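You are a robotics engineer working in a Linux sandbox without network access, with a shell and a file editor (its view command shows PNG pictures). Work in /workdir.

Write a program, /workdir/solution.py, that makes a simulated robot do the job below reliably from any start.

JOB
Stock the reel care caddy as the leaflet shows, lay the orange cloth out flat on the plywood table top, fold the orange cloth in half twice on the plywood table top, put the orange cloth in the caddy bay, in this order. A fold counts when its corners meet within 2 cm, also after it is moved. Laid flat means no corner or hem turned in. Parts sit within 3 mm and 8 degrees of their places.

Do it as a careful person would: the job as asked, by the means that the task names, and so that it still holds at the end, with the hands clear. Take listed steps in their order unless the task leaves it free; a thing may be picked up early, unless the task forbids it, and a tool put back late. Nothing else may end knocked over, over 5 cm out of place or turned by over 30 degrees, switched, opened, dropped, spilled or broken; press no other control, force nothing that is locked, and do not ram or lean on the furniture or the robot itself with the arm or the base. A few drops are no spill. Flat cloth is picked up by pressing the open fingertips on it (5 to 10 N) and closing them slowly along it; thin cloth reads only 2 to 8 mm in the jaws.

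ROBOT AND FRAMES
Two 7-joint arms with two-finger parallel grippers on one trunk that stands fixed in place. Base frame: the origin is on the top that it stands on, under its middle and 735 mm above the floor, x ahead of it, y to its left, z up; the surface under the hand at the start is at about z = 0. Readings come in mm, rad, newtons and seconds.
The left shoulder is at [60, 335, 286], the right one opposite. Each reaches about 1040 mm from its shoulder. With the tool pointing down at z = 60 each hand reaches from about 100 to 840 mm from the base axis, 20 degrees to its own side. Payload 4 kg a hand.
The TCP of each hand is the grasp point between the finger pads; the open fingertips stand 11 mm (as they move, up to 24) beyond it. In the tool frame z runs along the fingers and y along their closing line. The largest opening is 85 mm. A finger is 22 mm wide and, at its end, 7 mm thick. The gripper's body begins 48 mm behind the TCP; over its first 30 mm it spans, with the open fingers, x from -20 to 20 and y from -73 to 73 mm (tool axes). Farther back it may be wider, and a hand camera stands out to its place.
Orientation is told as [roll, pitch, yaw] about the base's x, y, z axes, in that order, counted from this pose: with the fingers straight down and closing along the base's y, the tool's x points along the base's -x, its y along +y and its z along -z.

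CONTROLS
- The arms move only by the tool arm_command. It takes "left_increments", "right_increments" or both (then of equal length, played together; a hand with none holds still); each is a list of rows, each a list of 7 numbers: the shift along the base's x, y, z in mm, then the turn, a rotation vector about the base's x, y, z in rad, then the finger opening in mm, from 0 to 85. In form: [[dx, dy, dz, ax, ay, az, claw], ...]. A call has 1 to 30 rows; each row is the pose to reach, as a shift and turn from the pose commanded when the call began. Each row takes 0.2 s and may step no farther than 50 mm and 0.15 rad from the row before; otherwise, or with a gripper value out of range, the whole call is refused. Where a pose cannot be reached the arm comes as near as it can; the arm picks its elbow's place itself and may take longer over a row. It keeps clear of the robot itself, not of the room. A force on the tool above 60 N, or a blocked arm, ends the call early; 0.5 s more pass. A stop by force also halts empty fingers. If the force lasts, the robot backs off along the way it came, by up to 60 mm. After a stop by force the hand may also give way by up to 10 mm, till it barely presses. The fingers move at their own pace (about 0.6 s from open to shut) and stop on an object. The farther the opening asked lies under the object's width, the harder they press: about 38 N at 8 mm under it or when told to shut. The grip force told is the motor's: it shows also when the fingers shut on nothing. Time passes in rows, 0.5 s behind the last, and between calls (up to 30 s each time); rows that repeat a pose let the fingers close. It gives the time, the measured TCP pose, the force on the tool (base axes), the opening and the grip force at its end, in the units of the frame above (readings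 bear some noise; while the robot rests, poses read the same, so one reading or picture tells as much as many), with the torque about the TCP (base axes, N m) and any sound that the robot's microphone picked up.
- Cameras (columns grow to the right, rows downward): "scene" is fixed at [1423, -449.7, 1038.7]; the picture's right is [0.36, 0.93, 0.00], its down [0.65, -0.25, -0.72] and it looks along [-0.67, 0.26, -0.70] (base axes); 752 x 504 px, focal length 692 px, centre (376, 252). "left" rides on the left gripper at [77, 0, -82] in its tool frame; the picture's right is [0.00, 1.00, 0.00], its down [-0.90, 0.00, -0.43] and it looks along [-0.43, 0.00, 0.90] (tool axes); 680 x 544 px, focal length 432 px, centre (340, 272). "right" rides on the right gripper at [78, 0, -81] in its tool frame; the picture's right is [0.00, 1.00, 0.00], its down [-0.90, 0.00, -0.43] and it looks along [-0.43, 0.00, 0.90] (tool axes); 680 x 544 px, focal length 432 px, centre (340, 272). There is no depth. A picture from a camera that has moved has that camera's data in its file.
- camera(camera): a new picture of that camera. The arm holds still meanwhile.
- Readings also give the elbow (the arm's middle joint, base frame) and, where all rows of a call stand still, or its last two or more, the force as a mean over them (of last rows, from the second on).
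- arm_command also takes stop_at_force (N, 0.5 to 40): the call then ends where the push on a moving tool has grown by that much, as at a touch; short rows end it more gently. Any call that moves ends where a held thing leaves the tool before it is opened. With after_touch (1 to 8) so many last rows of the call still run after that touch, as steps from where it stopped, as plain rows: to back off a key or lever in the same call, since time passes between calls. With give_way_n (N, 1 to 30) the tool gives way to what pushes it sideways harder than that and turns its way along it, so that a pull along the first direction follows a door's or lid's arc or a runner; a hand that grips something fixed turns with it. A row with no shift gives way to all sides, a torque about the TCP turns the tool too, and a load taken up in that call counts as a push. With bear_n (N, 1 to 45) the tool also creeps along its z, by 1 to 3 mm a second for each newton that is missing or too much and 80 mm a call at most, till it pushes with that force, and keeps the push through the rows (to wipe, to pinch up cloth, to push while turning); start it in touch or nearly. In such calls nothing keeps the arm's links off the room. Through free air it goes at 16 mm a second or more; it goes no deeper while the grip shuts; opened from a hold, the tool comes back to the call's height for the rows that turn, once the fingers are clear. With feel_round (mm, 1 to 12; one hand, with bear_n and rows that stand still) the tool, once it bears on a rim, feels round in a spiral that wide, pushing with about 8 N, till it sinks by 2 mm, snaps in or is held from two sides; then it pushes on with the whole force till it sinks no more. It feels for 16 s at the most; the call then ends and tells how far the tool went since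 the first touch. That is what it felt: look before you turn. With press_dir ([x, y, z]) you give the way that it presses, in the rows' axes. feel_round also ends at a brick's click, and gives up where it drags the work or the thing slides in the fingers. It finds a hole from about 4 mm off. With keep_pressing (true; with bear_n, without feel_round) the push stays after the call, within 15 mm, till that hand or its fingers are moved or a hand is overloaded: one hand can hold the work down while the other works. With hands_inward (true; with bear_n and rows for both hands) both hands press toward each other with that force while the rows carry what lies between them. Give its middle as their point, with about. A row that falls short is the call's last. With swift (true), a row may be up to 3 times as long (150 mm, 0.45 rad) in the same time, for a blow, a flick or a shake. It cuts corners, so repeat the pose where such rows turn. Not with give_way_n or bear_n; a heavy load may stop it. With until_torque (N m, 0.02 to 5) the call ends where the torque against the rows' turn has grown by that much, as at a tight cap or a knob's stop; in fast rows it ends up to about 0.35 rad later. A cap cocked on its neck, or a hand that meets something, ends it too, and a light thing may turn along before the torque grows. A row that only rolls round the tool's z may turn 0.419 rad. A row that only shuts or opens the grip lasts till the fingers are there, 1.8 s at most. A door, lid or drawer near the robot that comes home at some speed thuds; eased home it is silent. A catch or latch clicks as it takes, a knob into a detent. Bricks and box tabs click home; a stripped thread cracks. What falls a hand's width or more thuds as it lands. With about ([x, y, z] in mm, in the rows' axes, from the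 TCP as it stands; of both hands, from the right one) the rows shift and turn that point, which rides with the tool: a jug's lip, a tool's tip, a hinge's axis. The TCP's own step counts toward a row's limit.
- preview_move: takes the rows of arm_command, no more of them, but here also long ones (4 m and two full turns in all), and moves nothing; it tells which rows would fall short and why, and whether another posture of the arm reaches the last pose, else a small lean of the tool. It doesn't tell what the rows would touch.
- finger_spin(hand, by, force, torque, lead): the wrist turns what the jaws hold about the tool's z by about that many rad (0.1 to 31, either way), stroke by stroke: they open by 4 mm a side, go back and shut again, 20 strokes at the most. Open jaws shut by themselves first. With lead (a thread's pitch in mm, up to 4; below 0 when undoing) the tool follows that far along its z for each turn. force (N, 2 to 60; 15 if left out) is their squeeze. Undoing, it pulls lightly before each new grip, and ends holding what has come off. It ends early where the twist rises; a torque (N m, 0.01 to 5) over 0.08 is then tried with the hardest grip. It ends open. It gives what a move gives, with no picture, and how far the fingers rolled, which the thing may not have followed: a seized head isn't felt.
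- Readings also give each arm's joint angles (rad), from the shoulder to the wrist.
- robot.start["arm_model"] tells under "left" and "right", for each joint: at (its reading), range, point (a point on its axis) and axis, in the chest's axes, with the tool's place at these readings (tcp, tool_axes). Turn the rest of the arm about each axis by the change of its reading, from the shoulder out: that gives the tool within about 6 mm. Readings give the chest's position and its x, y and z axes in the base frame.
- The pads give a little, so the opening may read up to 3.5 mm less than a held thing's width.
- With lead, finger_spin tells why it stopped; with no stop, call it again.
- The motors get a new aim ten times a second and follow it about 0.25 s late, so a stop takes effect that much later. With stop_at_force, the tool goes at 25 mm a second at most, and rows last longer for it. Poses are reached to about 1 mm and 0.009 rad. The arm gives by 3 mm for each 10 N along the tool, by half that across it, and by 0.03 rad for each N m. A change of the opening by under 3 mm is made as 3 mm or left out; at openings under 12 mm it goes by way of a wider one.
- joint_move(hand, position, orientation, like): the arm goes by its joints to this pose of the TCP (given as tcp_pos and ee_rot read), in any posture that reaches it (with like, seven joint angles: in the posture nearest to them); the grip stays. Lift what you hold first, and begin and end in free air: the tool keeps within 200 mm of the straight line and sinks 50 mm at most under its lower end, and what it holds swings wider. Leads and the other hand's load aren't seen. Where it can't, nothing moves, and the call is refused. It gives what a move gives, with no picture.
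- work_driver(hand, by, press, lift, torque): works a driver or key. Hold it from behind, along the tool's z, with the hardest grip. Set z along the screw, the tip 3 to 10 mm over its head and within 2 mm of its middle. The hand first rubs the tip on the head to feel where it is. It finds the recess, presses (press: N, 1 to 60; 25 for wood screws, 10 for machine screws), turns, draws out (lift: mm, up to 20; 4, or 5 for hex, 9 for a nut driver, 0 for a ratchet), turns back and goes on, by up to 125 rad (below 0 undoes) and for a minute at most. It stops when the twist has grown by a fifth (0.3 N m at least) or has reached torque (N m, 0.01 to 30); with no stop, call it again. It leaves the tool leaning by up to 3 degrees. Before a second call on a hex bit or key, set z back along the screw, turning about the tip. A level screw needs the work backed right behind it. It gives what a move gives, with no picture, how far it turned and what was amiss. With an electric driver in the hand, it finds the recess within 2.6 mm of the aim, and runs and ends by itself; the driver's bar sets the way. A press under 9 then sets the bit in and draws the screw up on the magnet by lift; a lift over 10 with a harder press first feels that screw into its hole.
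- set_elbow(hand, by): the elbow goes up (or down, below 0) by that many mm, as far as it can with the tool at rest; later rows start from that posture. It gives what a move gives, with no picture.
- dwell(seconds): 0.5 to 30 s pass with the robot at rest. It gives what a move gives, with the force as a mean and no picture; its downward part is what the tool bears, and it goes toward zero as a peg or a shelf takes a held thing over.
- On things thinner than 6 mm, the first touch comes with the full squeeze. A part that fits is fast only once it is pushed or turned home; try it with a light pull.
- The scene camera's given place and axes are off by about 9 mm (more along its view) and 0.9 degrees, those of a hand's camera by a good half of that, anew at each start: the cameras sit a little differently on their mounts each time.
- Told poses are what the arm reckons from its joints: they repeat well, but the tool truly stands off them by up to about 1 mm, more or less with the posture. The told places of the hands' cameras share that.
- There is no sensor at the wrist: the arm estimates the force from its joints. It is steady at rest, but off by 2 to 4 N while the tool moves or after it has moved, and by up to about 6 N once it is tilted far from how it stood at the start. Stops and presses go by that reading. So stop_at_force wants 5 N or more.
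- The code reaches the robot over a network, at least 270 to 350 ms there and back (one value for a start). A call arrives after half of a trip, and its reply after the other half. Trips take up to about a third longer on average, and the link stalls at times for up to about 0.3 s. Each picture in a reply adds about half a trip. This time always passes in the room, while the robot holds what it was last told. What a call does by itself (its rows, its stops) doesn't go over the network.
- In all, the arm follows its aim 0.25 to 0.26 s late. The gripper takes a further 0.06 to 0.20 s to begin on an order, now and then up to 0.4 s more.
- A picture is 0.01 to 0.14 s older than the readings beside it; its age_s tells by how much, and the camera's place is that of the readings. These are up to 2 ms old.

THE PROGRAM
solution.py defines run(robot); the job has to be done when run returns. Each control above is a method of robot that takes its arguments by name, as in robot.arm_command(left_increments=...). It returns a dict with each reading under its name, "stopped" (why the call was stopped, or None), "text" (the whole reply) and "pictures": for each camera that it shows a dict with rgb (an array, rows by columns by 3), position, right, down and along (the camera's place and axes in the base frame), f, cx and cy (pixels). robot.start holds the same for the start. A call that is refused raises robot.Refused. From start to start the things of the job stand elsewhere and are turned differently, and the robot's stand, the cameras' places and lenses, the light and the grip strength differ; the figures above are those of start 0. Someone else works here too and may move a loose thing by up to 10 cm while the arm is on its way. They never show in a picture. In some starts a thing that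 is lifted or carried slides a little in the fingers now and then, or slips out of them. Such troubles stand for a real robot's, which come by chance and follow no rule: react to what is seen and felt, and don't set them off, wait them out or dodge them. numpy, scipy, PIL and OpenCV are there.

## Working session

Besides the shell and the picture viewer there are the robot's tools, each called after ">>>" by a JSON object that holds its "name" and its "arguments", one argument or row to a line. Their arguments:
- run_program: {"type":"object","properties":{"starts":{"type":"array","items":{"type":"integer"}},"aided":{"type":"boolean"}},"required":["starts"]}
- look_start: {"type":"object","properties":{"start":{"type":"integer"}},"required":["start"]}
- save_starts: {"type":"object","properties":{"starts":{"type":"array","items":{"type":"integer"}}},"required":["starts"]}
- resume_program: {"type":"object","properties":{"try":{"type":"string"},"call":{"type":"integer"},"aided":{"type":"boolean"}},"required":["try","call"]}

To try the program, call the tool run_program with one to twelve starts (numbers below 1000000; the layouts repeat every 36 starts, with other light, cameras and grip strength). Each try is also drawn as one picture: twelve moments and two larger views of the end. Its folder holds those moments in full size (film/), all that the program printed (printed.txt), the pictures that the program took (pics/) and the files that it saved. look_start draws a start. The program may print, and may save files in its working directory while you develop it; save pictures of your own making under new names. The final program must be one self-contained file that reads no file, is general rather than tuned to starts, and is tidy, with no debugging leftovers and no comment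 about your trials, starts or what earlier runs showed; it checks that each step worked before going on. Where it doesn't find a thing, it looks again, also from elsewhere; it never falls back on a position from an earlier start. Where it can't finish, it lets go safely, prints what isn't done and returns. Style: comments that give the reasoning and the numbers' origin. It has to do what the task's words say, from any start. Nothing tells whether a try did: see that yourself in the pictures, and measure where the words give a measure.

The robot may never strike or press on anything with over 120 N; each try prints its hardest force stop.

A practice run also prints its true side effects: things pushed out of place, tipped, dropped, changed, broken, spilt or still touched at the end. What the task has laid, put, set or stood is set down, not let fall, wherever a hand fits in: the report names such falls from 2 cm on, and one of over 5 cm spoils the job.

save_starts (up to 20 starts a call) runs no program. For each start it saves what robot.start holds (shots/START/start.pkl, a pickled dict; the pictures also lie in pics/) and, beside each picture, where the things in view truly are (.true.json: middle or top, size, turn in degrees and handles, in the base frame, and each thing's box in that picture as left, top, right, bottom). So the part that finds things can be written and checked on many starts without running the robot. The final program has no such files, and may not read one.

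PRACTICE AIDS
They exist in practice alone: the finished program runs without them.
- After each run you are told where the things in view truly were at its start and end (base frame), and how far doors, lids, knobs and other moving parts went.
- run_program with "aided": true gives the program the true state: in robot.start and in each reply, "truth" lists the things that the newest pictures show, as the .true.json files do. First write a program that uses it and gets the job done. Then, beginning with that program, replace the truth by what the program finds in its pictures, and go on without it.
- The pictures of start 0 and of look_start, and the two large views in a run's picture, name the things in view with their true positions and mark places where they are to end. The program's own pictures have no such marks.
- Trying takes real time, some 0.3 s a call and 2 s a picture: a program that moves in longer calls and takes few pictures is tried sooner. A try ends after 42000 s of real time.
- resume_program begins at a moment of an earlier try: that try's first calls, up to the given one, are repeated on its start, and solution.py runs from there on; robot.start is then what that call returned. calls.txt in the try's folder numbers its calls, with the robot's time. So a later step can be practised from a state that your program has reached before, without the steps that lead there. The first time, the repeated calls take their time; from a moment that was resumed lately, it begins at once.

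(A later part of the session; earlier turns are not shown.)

```bash
cd /workdir && cat src/10_head.py src/20_view.py src/25_arms.py
```

```text
"""Stock the reel care caddy, spread the orange cloth, fold it twice and lay it in the bay.

Lengths are in mm and angles in rad unless a name says degrees. Caddy coordinates are
(u, v, z): from the caddy's middle, u along the rack toward its smallest hole, v toward
the rack and the leaflet behind it, z up from the table.
"""
import functools
import itertools
from collections import namedtuple

import cv2
import numpy as np
from scipy.ndimage import (binary_fill_holes, distance_transform_edt, gaussian_filter1d,
                           map_coordinates, maximum_filter1d)
from scipy.optimize import least_squares, minimize
from scipy.spatial.transform import Rotation as Rot

UP = np.array([0.0, 0.0, 1.0])
HANDS = ("left", "right")


class Trouble(Exception):
    """A step can't be finished; the text says what is missing."""


def unit(v):
    v = np.asarray(v, float)
    return v / np.maximum(np.linalg.norm(v, axis=-1, keepdims=True), 1e-9)


def dist(a, b):
    return float(np.linalg.norm(np.asarray(a, float) - np.asarray(b, float)))


def at(p, z):
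    """The point over p at the height z."""
    return np.array([p[0], p[1], z], float)


def heading(v):
    return float(np.arctan2(v[1], v[0]))


def toward(angle):
    return np.array([np.cos(angle), np.sin(angle), 0.0])


def wrap(angle, period=2 * np.pi):
    return (angle + period / 2) % period - period / 2


def turn(angle):
    c, s = np.cos(angle), np.sin(angle)
    return np.array([[c, -s, 0.0], [s, c, 0.0], [0.0, 0.0, 1.0]])


def to_base(pose, points):
    """Points of a frame that lies at pose (x, y, yaw) on the table, in the base frame."""
    return np.asarray(points, float) @ turn(pose[2]).T + at(pose, 0)


def from_base(pose, points):
    return (np.asarray(points, float) - at(pose, 0)) @ turn(pose[2])


def grid(centre, half, step, z):
    """Level grid of points: rows run along y, columns along x."""
    x, y = np.meshgrid(*(np.arange(-h, h + step / 2, step) for h in half))
    return np.stack([x + centre[0], y + centre[1], np.full(x.shape, float(z))], -1)


# ---------------------------------------------------------------------------- pictures

class View:
    """One picture of a hand camera. mount (shift, turn) corrects the camera's told place."""

    def __init__(self, picture, mount):
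        self.rgb, self.f = picture["rgb"], picture["f"]
        self.middle = np.array([picture["cx"], picture["cy"]]) - 0.5
        axes = np.column_stack([picture[k] for k in ("right", "down", "along")])
        self.told = np.array(picture["position"], float), Rot.from_matrix(axes).as_matrix()
        self.place(mount)
        # In logarithms, light and colour cast are offsets and drop out of differences.
        self.log = np.log(cv2.GaussianBlur(self.rgb.astype(np.float32), (0, 0), 0.8) + 6)
        self.grey = self.log.mean(2)
        self.slopes = [cv2.Sobel(self.log, cv2.CV_32F, *order) / 8 for order in ((1, 0), (0, 1))]

    def place(self, mount):
        p, R = self.told
        self.p, self.R = p + R @ mount[:3], R @ Rot.from_rotvec(mount[3:]).as_matrix()
        return self

    def project(self, points):
        q = (np.asarray(points, float) - self.p) @ self.R
        return self.middle + self.f * q[..., :2] / np.maximum(q[..., 2:], 1e-3)

    def on_level(self, pixels, z):
        """Where the rays through these pixels meet the level z."""
        flat = (np.asarray(pixels, float) - self.middle) / self.f
        ray = np.concatenate([flat, np.ones(flat.shape[:-1] + (1,))], -1) @ self.R.T
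        return self.p + ray * (z - self.p[2]) / ray[..., 2:]

    def sees(self, pixels):
        """False outside the picture and behind the wide-open fingers and the palm."""
        u, v = pixels[..., 0], pixels[..., 1]
        height, width = self.grey.shape
        side, low = np.abs(u - self.middle[0]) / self.f, (v - self.middle[1]) / self.f
        fingers = (low > 0.07) & (side > 0.24) & (side < 0.43 + low) | (low > 0.58)
        return (u > 3) & (u < width - 4) & (v > 3) & (v < height - 4) & ~fingers

    def sample(self, image, pixels):
        flat = pixels.reshape(-1, 2).astype(np.float32)
        rows = np.resize(flat, (len(flat) // 1000 + 1, 1000, 2))   # remap wants a table
        out = cv2.remap(image, rows, None, cv2.INTER_LINEAR, borderMode=cv2.BORDER_REPLICATE)
        out = out.reshape((-1,) + image.shape[2:])[:len(flat)]
        return out.reshape(pixels.shape[:-1] + image.shape[2:])

    def tones(self, reference):
        """Red over green, green over blue and brightness, each against a reference colour."""
        r, g, b = cv2.split(self.log - reference.astype(np.float32))
        return cv2.merge([r - g, g - b, (r + g + b) / 3])


# ---------------------------------------------------------------------------- the arms

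# A pose is [x, y, z, facing, lean x, lean y, opening]: facing is the heading of the tool's
# x (the camera's side), lean the way and the angle that the fingers point off plumb.
SHOULDER = {"left": np.array([60.0, 335.0, 286.0]), "right": np.array([60.0, -335.0, 286.0])}
WRIST_BACK = 310.0      # from the TCP back to the wrist's centre, by the arm model
LONGEST = 712.0         # shoulder to wrist; the straight arm has 735 and is singular there
SHORTEST = 270.0        # the elbow's limit allows 243
CAMERA, CAMERA_PITCH = np.array([77.5, 0.0, -81.5]), 0.445
WIDE = 85.0
DOWN_AXES = np.diag([-1.0, 1.0, -1.0])   # the tool's axes at roll = pitch = yaw = 0


def pose_at(p, facing, lean=(0, 0), opening=WIDE):
    return np.array([p[0], p[1], p[2], facing, lean[0], lean[1], opening], float)


def changed(pose, z=None, opening=None, by=(0, 0, 0)):
    pose = pose + [*by, 0, 0, 0, 0]
    pose[2] = pose[2] if z is None else z
    pose[6] = pose[6] if opening is None else opening
    return pose


def leaning(pose):
    return cv2.Rodrigues(np.array([pose[5], -pose[4], 0.0]))[0]


def axes_of(pose):
    c, s = np.cos(pose[3]), np.sin(pose[3])
    return leaning(pose) @ np.array([[c, s, 0.0], [s, -c, 0.0], [0.0, 0.0, -1.0]])


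def tip_drop(pose):
    """How far the fingertips' lowest corner lies under the TCP; they advance as they close."""
    x, y, z = axes_of(pose)[2]
    return -z * (24 - 13 * (max(pose[6] - 10, 0) / 75) ** 2) + 11 * abs(x) + (pose[6] / 2 + 7) * abs(y)


def outward(hand, p):
    """Level direction from the hand's shoulder to the point."""
    return unit(at(p[:3] - SHOULDER[hand], 0))


def least_lean(hand, p, way):
    """The least lean toward way that keeps the wrist in reach (cosine rule); inf if none does."""
    d = p[:3] - SHOULDER[hand]
    need = (d @ d + WRIST_BACK ** 2 - LONGEST ** 2) / (2 * WRIST_BACK)
    most = np.hypot(d @ way, d[2])
    if need > most:
        return np.inf
    return max(0.0, np.arcsin(max(need / most, -1.0)) - np.arctan2(-d[2], d @ way))


def reaching(hand, pose):
    """The pose, leaning away from the shoulder by as much more as the arm needs to get there."""
    way = outward(hand, pose)
    for extra in np.arange(0, 1.3, 0.02):
        tried = pose + [0, 0, 0, 0, *(extra * way[:2]), 0]
        if dist(pose[:3] - WRIST_BACK * axes_of(tried)[:, 2], SHOULDER[hand]) <= LONGEST + 0.5:
            break
    return tried


def unwound(hand, poses):
    """The poses with their facings counted from the far side: the last joint has its stop where
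    the camera faces the shoulder, so the hand must never turn past there."""
    poses = np.array(poses)
    out = np.array([heading(outward(hand, pose)) for pose in poses])
    poses[:, 3] = out + wrap(poses[:, 3] - out)
    return poses


def overlook(hand, spot, height):
    """A pose whose camera sees the spot from that height, as nearly from above as it can."""
    way = outward(hand, at(spot, 0))
    for back in sorted(range(-200, 600, 20), key=lambda b: abs(b - height / 10)):
        # Aiming 0.13 rad short puts the spot in the half of the picture free of fingers.
        pose = pose_at((0, 0, 0), heading(way),
                       way * (CAMERA_PITCH + np.arctan2(back, height) - 0.13))
        pose[:3] = at(spot, height) - back * way - axes_of(pose) @ CAMERA
        arm = pose[:3] - WRIST_BACK * axes_of(pose)[:, 2] - SHOULDER[hand]
        if np.linalg.norm(arm) <= LONGEST and arm @ way > 160:   # not over the first joint
            return pose
    return None


def parking(hand):
    return pose_at((380, np.sign(SHOULDER[hand][1]) * 400, 450), 0)


class Rig:
    """Both arms and their cameras, moved by absolute poses."""

    def __init__(self, robot):
        self.robot, self.read = robot, robot.start
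        self.opening = dict.fromkeys(HANDS, WIDE)
        self.mount = {hand: np.zeros(6) for hand in HANDS}

    def width(self, hand):
        return self.read[hand + "_gripper_width"]

    def force(self, hand):
        return np.array(self.read[hand + "_force"], float)

    def pose(self, hand):
        R = Rot.from_euler("xyz", self.read[hand + "_ee_rot"]).as_matrix() @ DOWN_AXES
        lean = unit(R[:2, 2]) * np.arccos(np.clip(-R[2, 2], -1, 1))
        pose = pose_at(self.read[hand + "_tcp_pos"], 0, lean, self.opening[hand])
        pose[3] = heading(leaning(pose).T @ R[:, 0])
        return pose

    def note(self, reply):
        self.read = {**self.read, **reply}
        return reply["stopped"]

    def move(self, ways, step=45.0, **options):
        """Pass through each hand's poses, in step with the other; gives why it stopped."""
        # One more row at the end lets the arm come to rest before it is read.
        knots = {hand: unwound(hand, [self.pose(hand), *way, way[-1]]) for hand, way in ways.items()}
        counts = 1
        for knot in knots.values():
            change = np.diff(knot, axis=0)
            angle = np.abs(change[:, 3]) + np.linalg.norm(change[:, 4:6], axis=1)
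            shift = np.linalg.norm(change[:, :3], axis=1)
            counts = np.maximum(counts, np.ceil(np.maximum(shift / step, angle / 0.13)))
        rows = {hand: [changed(a + (b - a) * (k + 1) / n, opening=b[6])
                       for a, b, n in zip(knot, knot[1:], counts) for k in range(int(n))]
                for hand, knot in knots.items()}
        for first in range(0, int(counts.sum()), 30):
            call = {}
            for hand, poses in rows.items():
                now, poses = self.pose(hand), poses[first:first + 30]
                call[hand + "_increments"] = [
                    [*(pose[:3] - now[:3]).tolist(),
                     *Rot.from_matrix(axes_of(pose) @ axes_of(now).T).as_rotvec().tolist(),
                     float(pose[6])] for pose in poses]
                self.opening[hand] = poses[-1][6]
            stopped = self.note(self.robot.arm_command(**call, **options))
            if stopped:
                return stopped
        return None

    def go(self, hand, *poses, **options):
        return self.move({hand: poses}, **options)

    def feel_down(self, hand, pose, force):
        """Go to the pose till something is touched; True if it was reached."""
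        # The force is reckoned from the joints and jumps at times: a real touch stops it twice.
        return not (self.go(hand, pose, stop_at_force=force)
                    and (self.force(hand)[2] > 5 or self.go(hand, pose, stop_at_force=force)))

    def unwind(self, hand):
        """Park by the joints, with the elbow up and the wrist in the middle of its range."""
        pose = parking(hand)
        angles = Rot.from_matrix(axes_of(pose) @ DOWN_AXES).as_euler("xyz")
        self.note(self.robot.joint_move(hand=hand, position=pose[:3].tolist(),
                                        orientation=angles.tolist(),
                                        like=[0, 0.3, 0, 1.3, 0, 1.4, 0]))

    def wait(self, seconds):
        self.note(self.robot.dwell(seconds=seconds))

    def look(self, hand):
        reply = self.robot.camera(camera=hand)
        self.note(reply)
        return View(reply["pictures"][hand], self.mount[hand])
```

```bash
cd /workdir && cat src/50_bench.py src/70_outline.py src/90_run.py dev/hook.py dev/x4.py
```

```text
# --------------------------------------------------------------------------- the bench

# The hand as balls in the tool frame (x, y, z, radius): knuckles, body, camera, wrist.
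HAND_BALLS = np.array([[0, 0, -8, 16], [0, 38, -50, 28], [0, -38, -50, 28], [-12, 0, -100, 45],
                       [75, 0, -97, 32], [55, 22, -152, 35], [55, -22, -152, 35],
                       [0, 0, -160, 48], [0, 0, -230, 52], [0, 0, -310, 66]], float)
UPPER_ARM, FOREARM = 421.0, 314.0
LEAFLET_HEIGHT, LEAFLET_SLOPE = 265.0, np.radians(60)
TALLEST = 95.0          # top of the tallest container in the caddy
WALLS = np.array([at(-CADDY_HALF, 0), at(CADDY_HALF, RACK_Z)])
RACK = np.array([[HOLE_U[0] - 20, HOLE_V - 20, 0], [HOLE_U[-1] + 8, HOLE_V + 20, TALLEST]])
CELL = 5.0


def forearm_of(hand, wrist):
    """From the wrist to the elbow, with the elbow up."""
    span, along = min(dist(wrist, SHOULDER[hand]), LONGEST), unit(wrist - SHOULDER[hand])
    back = (span ** 2 + FOREARM ** 2 - UPPER_ARM ** 2) / (2 * span)
    return unit(UP - along * along[2]) * np.sqrt(max(FOREARM ** 2 - back ** 2, 0)) - along * back


def can_take(hand, pose):
    """Whether the pose is in reach, with the last two joints well off their stops."""
    fingers = axes_of(pose)[:, 2]
    wrist = pose[:3] - WRIST_BACK * fingers
    return bool(SHORTEST <= dist(wrist, SHOULDER[hand]) <= LONGEST + 1
                and np.hypot(*(wrist - SHOULDER[hand])[:2]) > 160
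                and np.hypot(*wrist[:2]) > 150                         # off the trunk
                and unit(forearm_of(hand, wrist)) @ fingers < 0.25     # a bend under 105 degrees
                and abs(wrap(pose[3] - heading(outward(hand, pose)))) < 2.0)


def arm_balls(hand, pose):
    """Centres and radii of balls that enclose the hand and the forearm."""
    centres = pose[:3] + HAND_BALLS[:, :3] @ axes_of(pose).T
    forearm = centres[-1] + np.outer([0.3, 0.6, 0.9], forearm_of(hand, centres[-1]))
    return np.vstack([centres, forearm]), np.append(HAND_BALLS[:, 3], [55.0] * 3)


def gap_between(poses):
    """The least distance between the two arms at these poses."""
    (a, ra), (b, rb) = (arm_balls(hand, poses[hand]) for hand in HANDS)
    return (np.linalg.norm(a[:, None] - b, axis=2) - ra[:, None] - rb).min()


def outside_box(points, low, high):
    return np.linalg.norm(np.maximum(np.maximum(low - points, points - high), 0), axis=-1)


class Bench:
    """What the pictures have shown of the table: caddy, leaflet and the free top."""

    def __init__(self):
        self.caddy = {}       # by hand: each arm's reckoning is about 1 mm off the other's
        self.white = {}       # by hand: the labels' colour in that camera
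        self.cells = grid((500, -100), (750, 850), CELL, 0)
        self.top = np.zeros(self.cells.shape[:2], bool)
        self.room = None      # distance of each cell from the border of the free top
        self.edge = None      # a point on the table's edge in front of the bay, and the way in
        self.leaflet = None   # its two ends in u and its foot in v

    def frame(self):
        return np.mean(list(self.caddy.values()), 0)

    def add_view(self, hand, view):
        """Plywood and cloth are warmer than the labels; the floor and the leaflet are not."""
        pixels = view.project(self.cells)
        tones = cv2.GaussianBlur(view.sample(view.tones(self.white[hand]), pixels), (0, 0), 1)
        warm = (tones[..., 0] + tones[..., 1] > 0.13) & (tones[..., 2] > -1.3) & view.sees(pixels)
        warm = cv2.morphologyEx(warm.astype(np.uint8), cv2.MORPH_OPEN, np.ones((5, 5), np.uint8))
        labels = cv2.connectedComponents(warm, connectivity=4)[1]
        self.top |= (labels == np.bincount(labels[warm > 0], minlength=1).argmax()) & (warm > 0)
        local = from_base(self.frame(), self.cells)[..., :2]
        caddy = (np.abs(local) < CADDY_HALF).all(-1)
        free = binary_fill_holes(self.top | caddy) & ~caddy
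        self.room = CELL * (distance_transform_edt(free) - distance_transform_edt(~free))
        # The leaflet is what covers the top behind the rack; its ends are sought from outside.
        def first_covered(u, v):
            line = np.column_stack(np.broadcast_arrays(u, v, 0))
            return line[(self.room_at(to_base(self.frame(), line)) < 0).argmax()]

        foot = min(first_covered(u, np.arange(150, 400, CELL))[1] for u in (-80, -40, 0, 40))
        ends = [first_covered(side * np.arange(400, 0, -CELL), foot + 60)[0] for side in (-1, 1)]
        self.leaflet = (*ends, foot - 15)   # it may stand a little askew

    def find_edge(self, hand, view):
        """Fit a line to the table's edge in front of the bay; False if it doesn't show."""
        rays = to_base(self.frame(), grid((200, -400), (400, 200), 1, 0).transpose(1, 0, 2)[::15])
        pixels = view.project(rays)
        tones = view.sample(view.tones(self.white[hand]), pixels)
        warm = tones[..., 0] + tones[..., 1]
        plywood = np.percentile(warm[view.sees(pixels) & (self.room_at(rays) > 20)], 30)
        # Capped at the plywood's warmth, so that a hem of the cloth makes no step.
        rise = gaussian_filter1d(np.minimum(warm, plywood), 3, axis=1, order=1)
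        rise *= ~maximum_filter1d(~view.sees(pixels), 25, axis=1)
        marks = rays[np.arange(len(rays)), rise.argmax(1)][rise.max(1) > 0.008]
        if len(marks) < 15:
            return False
        near = max((np.abs(np.cross(marks - a, unit(b - a))[:, 2]) < 2
                    for a, b in itertools.combinations(marks, 2)), key=np.sum)
        middle, along, _ = fit_line(marks[near])
        self.edge = middle, np.cross(UP, along)
        return near.sum() > 12 and along @ toward(self.frame()[2]) > 0.95

    def shift_caddy(self, hand, pose):
        change = pose - self.caddy[hand]
        self.caddy = {hand: old + change for hand, old in self.caddy.items()}

    def check_caddy(self, hand, view):
        """Correct the caddy's pose by a few mm from a close view; False if it isn't there."""
        share, pose, _ = fit_rack(view, self.caddy[hand])
        if share > 0.1:
            self.shift_caddy(hand, pose)
        return share > 0.1

    def follow_caddy(self, hand, view):
        """Find the caddy anew in a view from above: it stands loose, and someone may move it."""
        for half, spread in ((180, 0.05), (300, 0.6)):
            share, pose, _ = refind_rack(view, self.caddy[hand], half, spread)
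            if share > 0.4:
                self.shift_caddy(hand, pose)
                return True
        return False

    def room_at(self, points):
        """How far these points lie inside the free top; below zero outside it."""
        index = (np.asarray(points)[..., 1::-1] - self.cells[0, 0, 1::-1]) / CELL
        room = map_coordinates(self.room, index.reshape(-1, 2).T, order=1, mode="nearest")
        return room.reshape(index.shape[:-1])

    def cloth_room(self, points):
        """The same for the cloth, which also keeps off the robot's feet."""
        feet = [np.linalg.norm((points - foot)[..., :2], axis=-1) for foot in SHOULDER.values()]
        return np.minimum.reduce([self.room_at(points), points[..., 0] - 120, *np.subtract(feet, 130)])

    def off_caddy(self, points):
        return outside_box(from_base(self.frame(), points) * [1, 1, 0], *WALLS)

    def over_tall_things(self, points):
        """Whether cloth that hangs at these points would brush the rack or the leaflet."""
        local = from_base(self.frame(), points) * [1, 1, 0]
        first, last, foot = self.leaflet
        return min(outside_box(local, *box).min()
                   for box in (RACK, ([first, foot, 0], [last, foot + 250, 0]))) < 10

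    def clearance(self, hand, pose, tallest_in_bay=0.0):
        """How far the arm keeps off the caddy, what stands in it and the leaflet."""
        centres, radii = arm_balls(hand, pose)
        local = from_base(self.frame(), centres)
        u, v, z = local.T
        first, last, foot = self.leaflet or (-400, 400, CADDY_HALF[1])
        face = (foot - v) * np.sin(LEAFLET_SLOPE) + z * np.cos(LEAFLET_SLOPE)
        aside = np.maximum(first - u, u - last)
        front = np.maximum(face, z - LEAFLET_HEIGHT)
        leaflet = np.where((aside > 0) & (front > 0), np.hypot(aside, front),
                           np.maximum(aside, front))
        walls = outside_box(local, WALLS[0], at(WALLS[1], max(RACK_Z, tallest_in_bay)))
        return (np.minimum.reduce([leaflet, walls, outside_box(local, *RACK)]) - radii).min()


def route(bench, hand, start, goal, lowest):
    """Up, across and down to the goal, crossing no lower than lowest and clear of the bench."""
    for z in np.arange(lowest, 451, 30):
        ends = [reaching(hand, changed(pose, z=max(pose[2], z))) for pose in (start, goal)]
        ends[0][3] = ends[1][3] + wrap(ends[0][3] - ends[1][3])
        if all(bench.clearance(hand, pose, TALLEST) > 15 for pose in np.linspace(*ends, 12)[1:-1]):
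            break
    return [changed(ends[0], opening=start[6]), ends[1], goal]


def travel(rig, bench, hand, goal, lowest=130.0):
    return rig.go(hand, *route(bench, hand, rig.pose(hand), goal, lowest))


def travel_both(rig, bench, goals):
    """Bring both hands to their goals: at once, in turn, or with one parked meanwhile."""
    def ways(plan):
        now = {hand: rig.pose(hand) for hand in HANDS}
        for stage in plan:
            yield {hand: unwound(hand, [now[hand], *(route(bench, hand, now[hand], stage[hand], 130)
                                                     if hand in stage else [now[hand]] * 3)])
                   for hand in HANDS}
            now.update(stage)

    def gap(plan):
        return min(gap_between({hand: way[k] + t * (way[k + 1] - way[k]) for hand, way in stage.items()})
                   for stage in ways(plan) for k in range(3) for t in (0.2, 0.4, 0.6, 0.8))

    in_turn = [[{hand: goals[hand]} for hand in order] for order in (HANDS, HANDS[::-1])]
    plans = [[goals], *in_turn, *([{hand: parking(hand) for hand in plan[1]}, *plan] for plan in in_turn)]
    for stage in list(ways(next((plan for plan in plans if gap(plan) > 5), max(plans[1:], key=gap)))):
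        moving = {hand: way[1:] for hand, way in stage.items() if np.ptp(way, axis=0).max() > 0.01}
        if moving:
            rig.move(moving)
    return all(dist(rig.pose(hand)[:3], goals[hand][:3]) < 10 for hand in HANDS)


def park(rig, bench, hand):
    if dist(rig.pose(hand)[:3], parking(hand)[:3]) > 20:
        travel(rig, bench, hand, parking(hand))


def above(hand, p, turned=0.0):
    """Fingers down over the point, the camera turned by so much from the far side."""
    return reaching(hand, pose_at(p, heading(outward(hand, p)) + turned))


def find_caddy(rig, bench, hand):
    """Look over the table, spot by spot, till the rack shows; gives the caddy's rough pose."""
    for spot in ((400, -80), (400, 200), (400, -380), (700, 150), (700, -300)):
        pose = overlook(hand, spot, 560)
        if pose is None:
            continue
        travel(rig, bench, hand, pose) if bench.caddy else rig.go(hand, pose)
        view = rig.look(hand)
        share, caddy, edges = fit_rack(
            view, find_rack(view, spot, 450, np.radians(np.arange(0, 360, 3)))[1], True)
        if share > 0.45:
            return caddy, (view, edges)
    raise Trouble("the caddy wasn't found")


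def calibrate(rig, bench, hand):
    """Find the caddy, and from views of its rack the camera's true mount.

    Turning the hand tells the mount's shift from the caddy's, moving it tells their turns apart.
    """
    caddy, overview = find_caddy(rig, bench, hand)
    sightings = [overview]
    for u, z, turned in ((70, 260, -1.2), (0, 320, 0), (-70, 240, 1.2), (-60, 300, 0.6),
                         (60, 260, -0.6), (0, 250, 0)):
        rig.go(hand, above(hand, to_base(caddy, (u, 60, z)), turned))
        rig.wait(0.5)
        view = rig.look(hand)
        share, _, edges = refind_rack(view, caddy, 180, 0.05, True)
        if share > 0.45:
            sightings.append((view, edges))
        if len(sightings) >= 4:
            pose, mount, misfits = fit_mount(sightings, caddy)
            if max(misfits) < 0.5:   # pixels
                rig.mount[hand], bench.caddy[hand] = mount, pose
                bench.white[hand] = label_white(overview[0].place(mount), pose)
                bench.add_view(hand, overview[0])
                return
            del sightings[int(np.argmax(misfits))]
    raise Trouble(f"the {hand} camera couldn't be calibrated on the caddy")


def nearer_hand(p):
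    return min(HANDS, key=lambda hand: dist(p[:2], SHOULDER[hand][:2]))


def other(hand):
    return HANDS[hand == "left"]


def survey(rig):
    """Calibrate both cameras and map the table round the caddy."""
    bench = Bench()
    rig.move({hand: [changed(rig.pose(hand), z=450)] for hand in HANDS})
    for hand in HANDS:
        rig.unwind(hand)
    for hand in HANDS:
        calibrate(rig, bench, hand)
        for u, v in itertools.product((-400, 400), (-170, 170)):
            spot = to_base(bench.caddy[hand], (u, v, 0))
            pose = overlook(hand, spot, 600)
            if spot[0] > 250 and nearer_hand(spot) == hand and pose is not None:
                travel(rig, bench, hand, pose)
                bench.add_view(hand, rig.look(hand))
        park(rig, bench, hand)
    return bench


# -------------------------------------------------------------------- seeing the cloth

SIDE = 310.0            # the cloth's side, measured as it lies flat

# A point of the outline: the way into the cloth there, and how much it is like a true corner.
Corner = namedtuple("Corner", "point inward score")


def fit_line(points):
    """Middle, direction (from the first point to the last) and scatter of the points."""
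    middle = points.mean(0)
    _, spread, axes = np.linalg.svd(points - middle, full_matrices=False)
    return (middle, axes[0] * np.sign(axes[0] @ (points[-1] - points[0])),
            spread[1] / np.sqrt(len(points)))


def crossing(a, b):
    """Where two level lines, each (point, direction, ...), meet."""
    return a[0] + a[1] * np.cross(b[0] - a[0], b[1])[2] / (np.cross(a[1], b[1])[2] + 1e-9)


def border_of(quad, count):
    return np.concatenate([np.linspace(a, b, count, endpoint=False)
                           for a, b in zip(quad, np.roll(quad, -1, 0))])


class Outline:
    """The cloth as it lies, seen from above at one cell a millimetre."""

    def __init__(self, cells, mask, whole):
        self.origin, self.whole, self.area = cells[0, 0], whole, float(mask.sum())
        self.centre = cells[mask].mean(0)
        self.depth = distance_transform_edt(mask) - distance_transform_edt(~mask)
        border = cv2.findContours(mask.astype(np.uint8), cv2.RETR_EXTERNAL,
                                  cv2.CHAIN_APPROX_NONE)[0][0][::-1, 0]
        border = gaussian_filter1d(cells[border[:, 1], border[:, 0]], 1.5, axis=0, mode="wrap")
        length = np.cumsum(np.linalg.norm(border - np.roll(border, 1, 0), axis=1))
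        steps = np.arange(length[0], length[-1], 1.0)
        # Counterclockwise, a point each millimetre.
        self.border = np.column_stack([np.interp(steps, length, c) for c in border.T])

    def inside(self, points):
        """How far the points lie inside the outline."""
        index = (points - self.origin)[..., 1::-1]
        return map_coordinates(self.depth, index.reshape(-1, 2).T, order=1,
                               mode="nearest").reshape(index.shape[:-1])

    def corners(self):
        """The outline's tips. A true corner is sharp and square, between straight hems."""
        border, found = self.border, []
        before, after = (unit(s * (np.roll(border, -s * 22, 0) - border)) for s in (-1, 1))
        bend = np.arctan2(np.cross(before, after)[:, 2], (before * after).sum(1))
        for i in np.flatnonzero((bend > 0.45) & (bend == maximum_filter1d(bend, 45, mode="wrap"))):
            a, b = (fit_line(border.take(i + s * np.arange(5, 38), 0, mode="wrap")) for s in (-1, 1))
            misfit = [np.arcsin(a[1] @ b[1]) / 0.3, max(a[2], b[2]) / 1.5,
                      dist(crossing(a, b), border[i]) / 8]
            found.append(Corner(border[i], unit(a[1] + b[1]), 1 / (1 + np.square(misfit).sum())))
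        return found

    def quad(self):
        """The four-cornered figure that fits the outline, counterclockwise."""
        box = cv2.boxPoints(cv2.minAreaRect(self.border[:, :2].astype(np.float32)))
        quad = np.array([at(p, self.origin[2]) for p in box])
        for _ in range(2):
            lines = []
            for a, b in zip(quad, np.roll(quad, -1, 0)):
                marks = np.linspace(a, b, 50)[4:-4]
                nearest = np.linalg.norm(marks[:, None] - self.border, axis=2).argmin(1)
                lines.append(fit_line(self.border[nearest]))
            quad = np.array([crossing(lines[k - 1], lines[k]) for k in range(4)])
        return quad

    def square(self, front):
        """The corners that the cloth would have if all of it lay flat; None if it is far from
        that. If it is too short, the hem toward front is taken to be the one turned in."""
        quad = self.quad()
        quad = np.roll(quad, -np.argmax((quad + np.roll(quad, -1, 0)) @ front), 0)
        for near, far in ((0, 3), (1, 2)):
            if SIDE - 60 < dist(quad[near], quad[far]) < SIDE - 16:
                quad[near] = quad[far] + unit(quad[near] - quad[far]) * (SIDE - 4)
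        sides = np.linalg.norm(quad - np.roll(quad, -1, 0), axis=1)
        askew = abs(dist(quad[0], quad[2]) - dist(quad[1], quad[3]))
        return quad if np.abs(sides - SIDE).max() < 16 and askew < 45 else None

    def follow(self, quad, shows):
        """The figure, shifted and turned till those points of its border that show lie on the
        outline; None if they don't."""
        def placed(x, points):
            return to_base([*quad.mean(0)[:2] + x[:2], x[2] / 100], points - at(quad.mean(0), 0))

        marks = border_of(quad, 30)
        marks = marks[shows(marks)]
        fit = least_squares(lambda x: self.inside(placed(x, marks)), np.full(3, 0.1), loss="soft_l1",
                            diff_step=0.1)
        return placed(fit.x, quad) if len(marks) > 15 and np.median(np.abs(fit.fun)) < 3 else None

    def lack_at(self, point):
        """From the outline out to the point; nothing if the cloth covers it."""
        nearest = self.border[np.linalg.norm(self.border - point, axis=1).argmin()]
        return (point - nearest) * (self.inside(point) < 0)

    def excess(self, long, short):
        """By how much the outline is longer, wider and more askew than a rectangle of that size."""
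        quad = self.quad()
        sides = np.linalg.norm(quad - np.roll(quad, -1, 0), axis=1)
        sides = np.roll(sides, int(sides[::2].sum() < sides[1::2].sum()))
        return np.append(sides - [long, short] * 2, (dist(quad[0], quad[2]) - dist(quad[1], quad[3])) / 2)


def box_corners(low, high):
    return np.array(list(itertools.product(*zip(low, high))), float)


def see_cloth(view, bench, hand, centre):
    """The largest patch on the table that is much redder than the plywood, or None."""
    cells = grid(centre, (400, 400), 1.0, 2.0)
    pixels = view.project(cells)

    def behind(box):
        covered = np.zeros(view.grey.shape, np.float32)
        hull = view.project(to_base(bench.caddy[hand], box_corners(box[0] - 2, box[1] + 2)))
        cv2.fillConvexPoly(covered, cv2.convexHull(hull.clip(-9999, 9999).astype(np.int32)), 1.0)
        return view.sample(covered, pixels) > 0.5

    room, seen, caddy = bench.room_at(cells), view.sees(pixels), behind(WALLS)
    table = seen & (room > 10) & ~caddy
    if table.sum() < 20000:
        return None
    tones = view.sample(view.tones(bench.white[hand]), pixels)
    red, yellow, _ = np.moveaxis(tones - np.percentile(tones[table], 25, axis=0), -1, 0)
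    # The cloth is 0.33 redder than the plywood; its border is half way up. The caddy's wood is
    # as red, but only 0.15 yellower where the cloth is 0.45.
    mask = ((red > 0.18) & seen & ~behind(RACK)
            & np.where(caddy, cv2.GaussianBlur(yellow, (0, 0), 1.5) > 0.32, room > -30))
    mask = cv2.morphologyEx(mask.astype(np.uint8), cv2.MORPH_OPEN, np.ones((3, 3), np.uint8))
    labels = cv2.connectedComponents(mask, connectivity=4)[1]
    mask = binary_fill_holes(labels == np.bincount(labels[(mask > 0) & ((room > 0) | caddy)],
                                                   minlength=2).argmax())
    if not 0.08 < mask.sum() / SIDE ** 2 < 1.5:
        return None
    rim = cv2.dilate(mask.astype(np.uint8), np.ones((5, 5), np.uint8)) > 0
    whole = seen[rim].all() and not (rim[[0, -1]].any() or rim[:, [0, -1]].any())
    return Outline(cells, mask, whole)


def run(robot):
    rig = Rig(robot)
    bench = survey(rig)
    Stocking(rig, bench).stock()
    for hand in HANDS:
        park(rig, bench, hand)


# ======================= dev harness
import sys, os, time, pickle, traceback
np.set_printoptions(precision=2, suppress=True, linewidth=200)
class _Proxy:
    def __init__(s, robot):
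        s.r, s.start, s.Refused, s.n, s.np, s.t0 = robot, robot.start, robot.Refused, 0, 0, time.time(); s.truth = {}
        s.keep(robot.start)
    def keep(s, rep):
        for t in rep.get('truth') or []: s.truth[t['name']] = t
    def __getattr__(s, name):
        f = getattr(s.r, name)
        def call(**kw):
            s.n += 1
            try: rep = f(**kw)
            except s.Refused as e:
                print('  #REFUSED', name, e); s.n -= 1; raise
            s.keep(rep)
            if name == 'camera':
                cam = kw['camera']; s.last = rep['pictures'][cam]; pic = dict(s.last); s.np += 1
                pic['truth'] = rep.get('truth'); pic['cam'] = cam; pic['read'] = {k: v for k, v in rep.items() if k not in ('pictures', 'truth')}
                pic['rgb'] = cv2.imencode('.jpg', np.ascontiguousarray(pic['rgb']), [1, 97, cv2.IMWRITE_JPEG_SAMPLING_FACTOR, 0x111111])[1]
                pickle.dump(pic, open('c%03d.pkl' % s.n, 'wb')); print('  #%d picture %s' % (s.n, cam))
            elif name != 'preview_move':
                hands = [h for h in HANDS if h + '_increments' in kw or kw.get('hand') == h] or []
                opts = {k: v for k, v in kw.items() if 'increments' not in k and k not in ('hand', 'position', 'orientation', 'like')}
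                o = '  #%d %.0fs/%.0fr %s %s' % (s.n, rep.get('clock', 0), time.time() - s.t0, name if name != 'arm_command' else '', opts or '')
                for h in hands:
                    o += ' | %s %s F%s w%.1f g%.0f q3,5,6,7 %s ez%d' % (h[0], np.round(rep[h + '_tcp_pos'], 1), np.round(rep[h + '_force']).astype(int), rep[h + '_gripper_width'], rep[h + '_grip_force'], np.round(np.array(rep[h + '_joint angles'])[[2, 4, 5, 6]], 1), rep[h + '_elbow'][2])
                if rep.get('stopped'): o += ' STOP: ' + rep['stopped'][:110]
                for l in rep.get('text', '').split('\n'):
                    if any(w in l.lower() for w in ('sound', 'heard', 'thud', 'short', 'felt', 'note')): o += ' TXT: ' + l[:160]
                print(o)
            return rep
        return call
_run = run
def run(robot):
    global PROXY
    out = sys.stdout; sys.stdout = open('log.txt', 'w', buffering=1); PROXY = _Proxy(robot)
    try: (dev_run if 'dev_run' in globals() else _run)(PROXY)
    except Exception:
        traceback.print_exc(file=sys.stdout); print(traceback.format_exc()[-300:], file=out)
    sys.stdout = out
def save_state(rig, bench, name='state.pkl'):
    pickle.dump(dict(mount=rig.mount, bench=vars(bench)), open(name, 'wb'))
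def load_state(rig, path):
    d = pickle.load(open(path, 'rb')); rig.mount = d['mount']; bench = Bench(); vars(bench).update(d['bench']); return bench
_survey = survey
def survey(rig):
    bench = _survey(rig); save_state(rig, bench)
    print('survey', bench.caddy, bench.leaflet, rig.mount)
    return bench
def _show(x):
    if isinstance(x, Sighting): return 'S(%s %s %.2f)' % (np.round(x.foot, 1), np.round(x.axis, 2), x.score)
    if isinstance(x, Part): return x.name
    if isinstance(x, (float, np.floating)): return '%.2f' % x
    if isinstance(x, (tuple, list)): return '(' + ', '.join(map(_show, x[:6])) + ')'
    if isinstance(x, np.ndarray): return str(np.round(x, 2)) if x.size < 13 else 'arr'
    if isinstance(x, (str, int, bool, np.bool_, type(None))): return str(x)
    return '.'
def trace(owner, name, args=True):
    f = owner[name] if isinstance(owner, dict) else getattr(owner, name)
    def g(*a, **k):
        t = time.process_time(); r = f(*a, **k)
        print('%s(%s) -> %s [%.1fs]' % (name, ', '.join(x for x in map(_show, a) if x not in ('.', 'arr')) if args else '', _show(r), time.process_time() - t)); return r
    owner.__setitem__(name, g) if isinstance(owner, dict) else setattr(owner, name, g)
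for _n in ('find_in_grip', 'fit_freely', 'find_standing', 'find_lying', 'in_its_hole'): trace(globals(), _n)
for _n in ('take', 'insert', 'stand_at'): trace(Stocking, _n)
_fr = fit_rack
def fit_rack(view, pose, free_height=False):
    r = _fr(view, pose, free_height); print('fit_rack %.2f' % r[0], np.round((r[1] - pose) * [1, 1, 100], 2)); return r
import json
def ev(kind, **k):
    print('EV', json.dumps(dict(kind=kind, n=PROXY.n, t=round(RIG.read['clock']), **k), default=lambda x: np.round(x, 2).tolist()))
def cloth_now():
    t = PROXY.truth.get('orange cloth') or {}
    return dict(own=t.get('own_corners'), open=t.get('lies_open'), top=t.get('top_z'))
def quick_start(robot, run='009'):
    start = int(os.getcwd().split('start')[-1]); rig = Rig(robot); bench = load_state(rig, f'/workdir/runs/{run}_start{start}/state.pkl'); save_state(rig, bench)
    rig.move({hand: [changed(rig.pose(hand), z=450)] for hand in HANDS})
    for hand in HANDS: rig.unwind(hand)
    return start, rig, bench
class TimeUp(Exception): pass
LIMIT = 600
_look = Folding.look
def look(self, *a, **k):
    ol = _look(self, *a, **k); ev('look', area=ol.area / SIDE ** 2, quad=ol.quad()[:, :2], **cloth_now()); return ol
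Folding.look = look
_spread = Folding.spread
def spread(self, outline, flip):
    if RIG.read['clock'] > LIMIT - 120: raise TimeUp()
    ev('spread', flip=flip, offset=V['offset']); _spread(self, outline, flip); V['flip'] = RNG.choice([-1, 1]); V['offset'] = RNG.choice([30, 50])
Folding.spread = spread
def dev_run(robot):
    global RIG, RNG
    start, rig, bench = quick_start(robot); RIG = rig; RNG = np.random.default_rng(start + 100); k = [0, 1, 2, 3, 4, 5, 6, 7, 15, 24, 31, 33].index(start)
    F = Folding(rig, bench); V['flip'] = RNG.choice([-1, 1]); V['offset'] = RNG.choice([30, 50])
    try:
        for cycle in range(4):
            V.update(first=(40.0, 85.0)[(k + cycle) % 2], carry_wipe=bool((k // 2 + cycle) % 2), carry_flip=(1, -1)[(k // 4) % 2]); ev('cycle', **V)
            ol = F.flatten(); ev('flat')
            if not F.fold(ol, FIRST_FOLD): continue
            ol = F.look(360); ev('fold1', excess=ol.excess(SIDE, SIDE / 2), **cloth_now())
            if np.abs(ol.excess(SIDE, SIDE / 2)).max() > 40 or not F.fold(ol, SECOND_FOLD): continue
            ol = F.look(280); ev('fold2', excess=ol.excess(SIDE / 2, SIDE / 2), **cloth_now())
            if np.abs(ol.excess(SIDE / 2, SIDE / 2)).max() > 40 or not F.stow(ol, [l for _, l in F.lanes[SECOND_FOLD].all[:30]]): continue
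            ol = F.look(280); ev('stow', excess=ol.excess(SIDE / 2, SIDE / 2), **cloth_now())
    except TimeUp: pass
```

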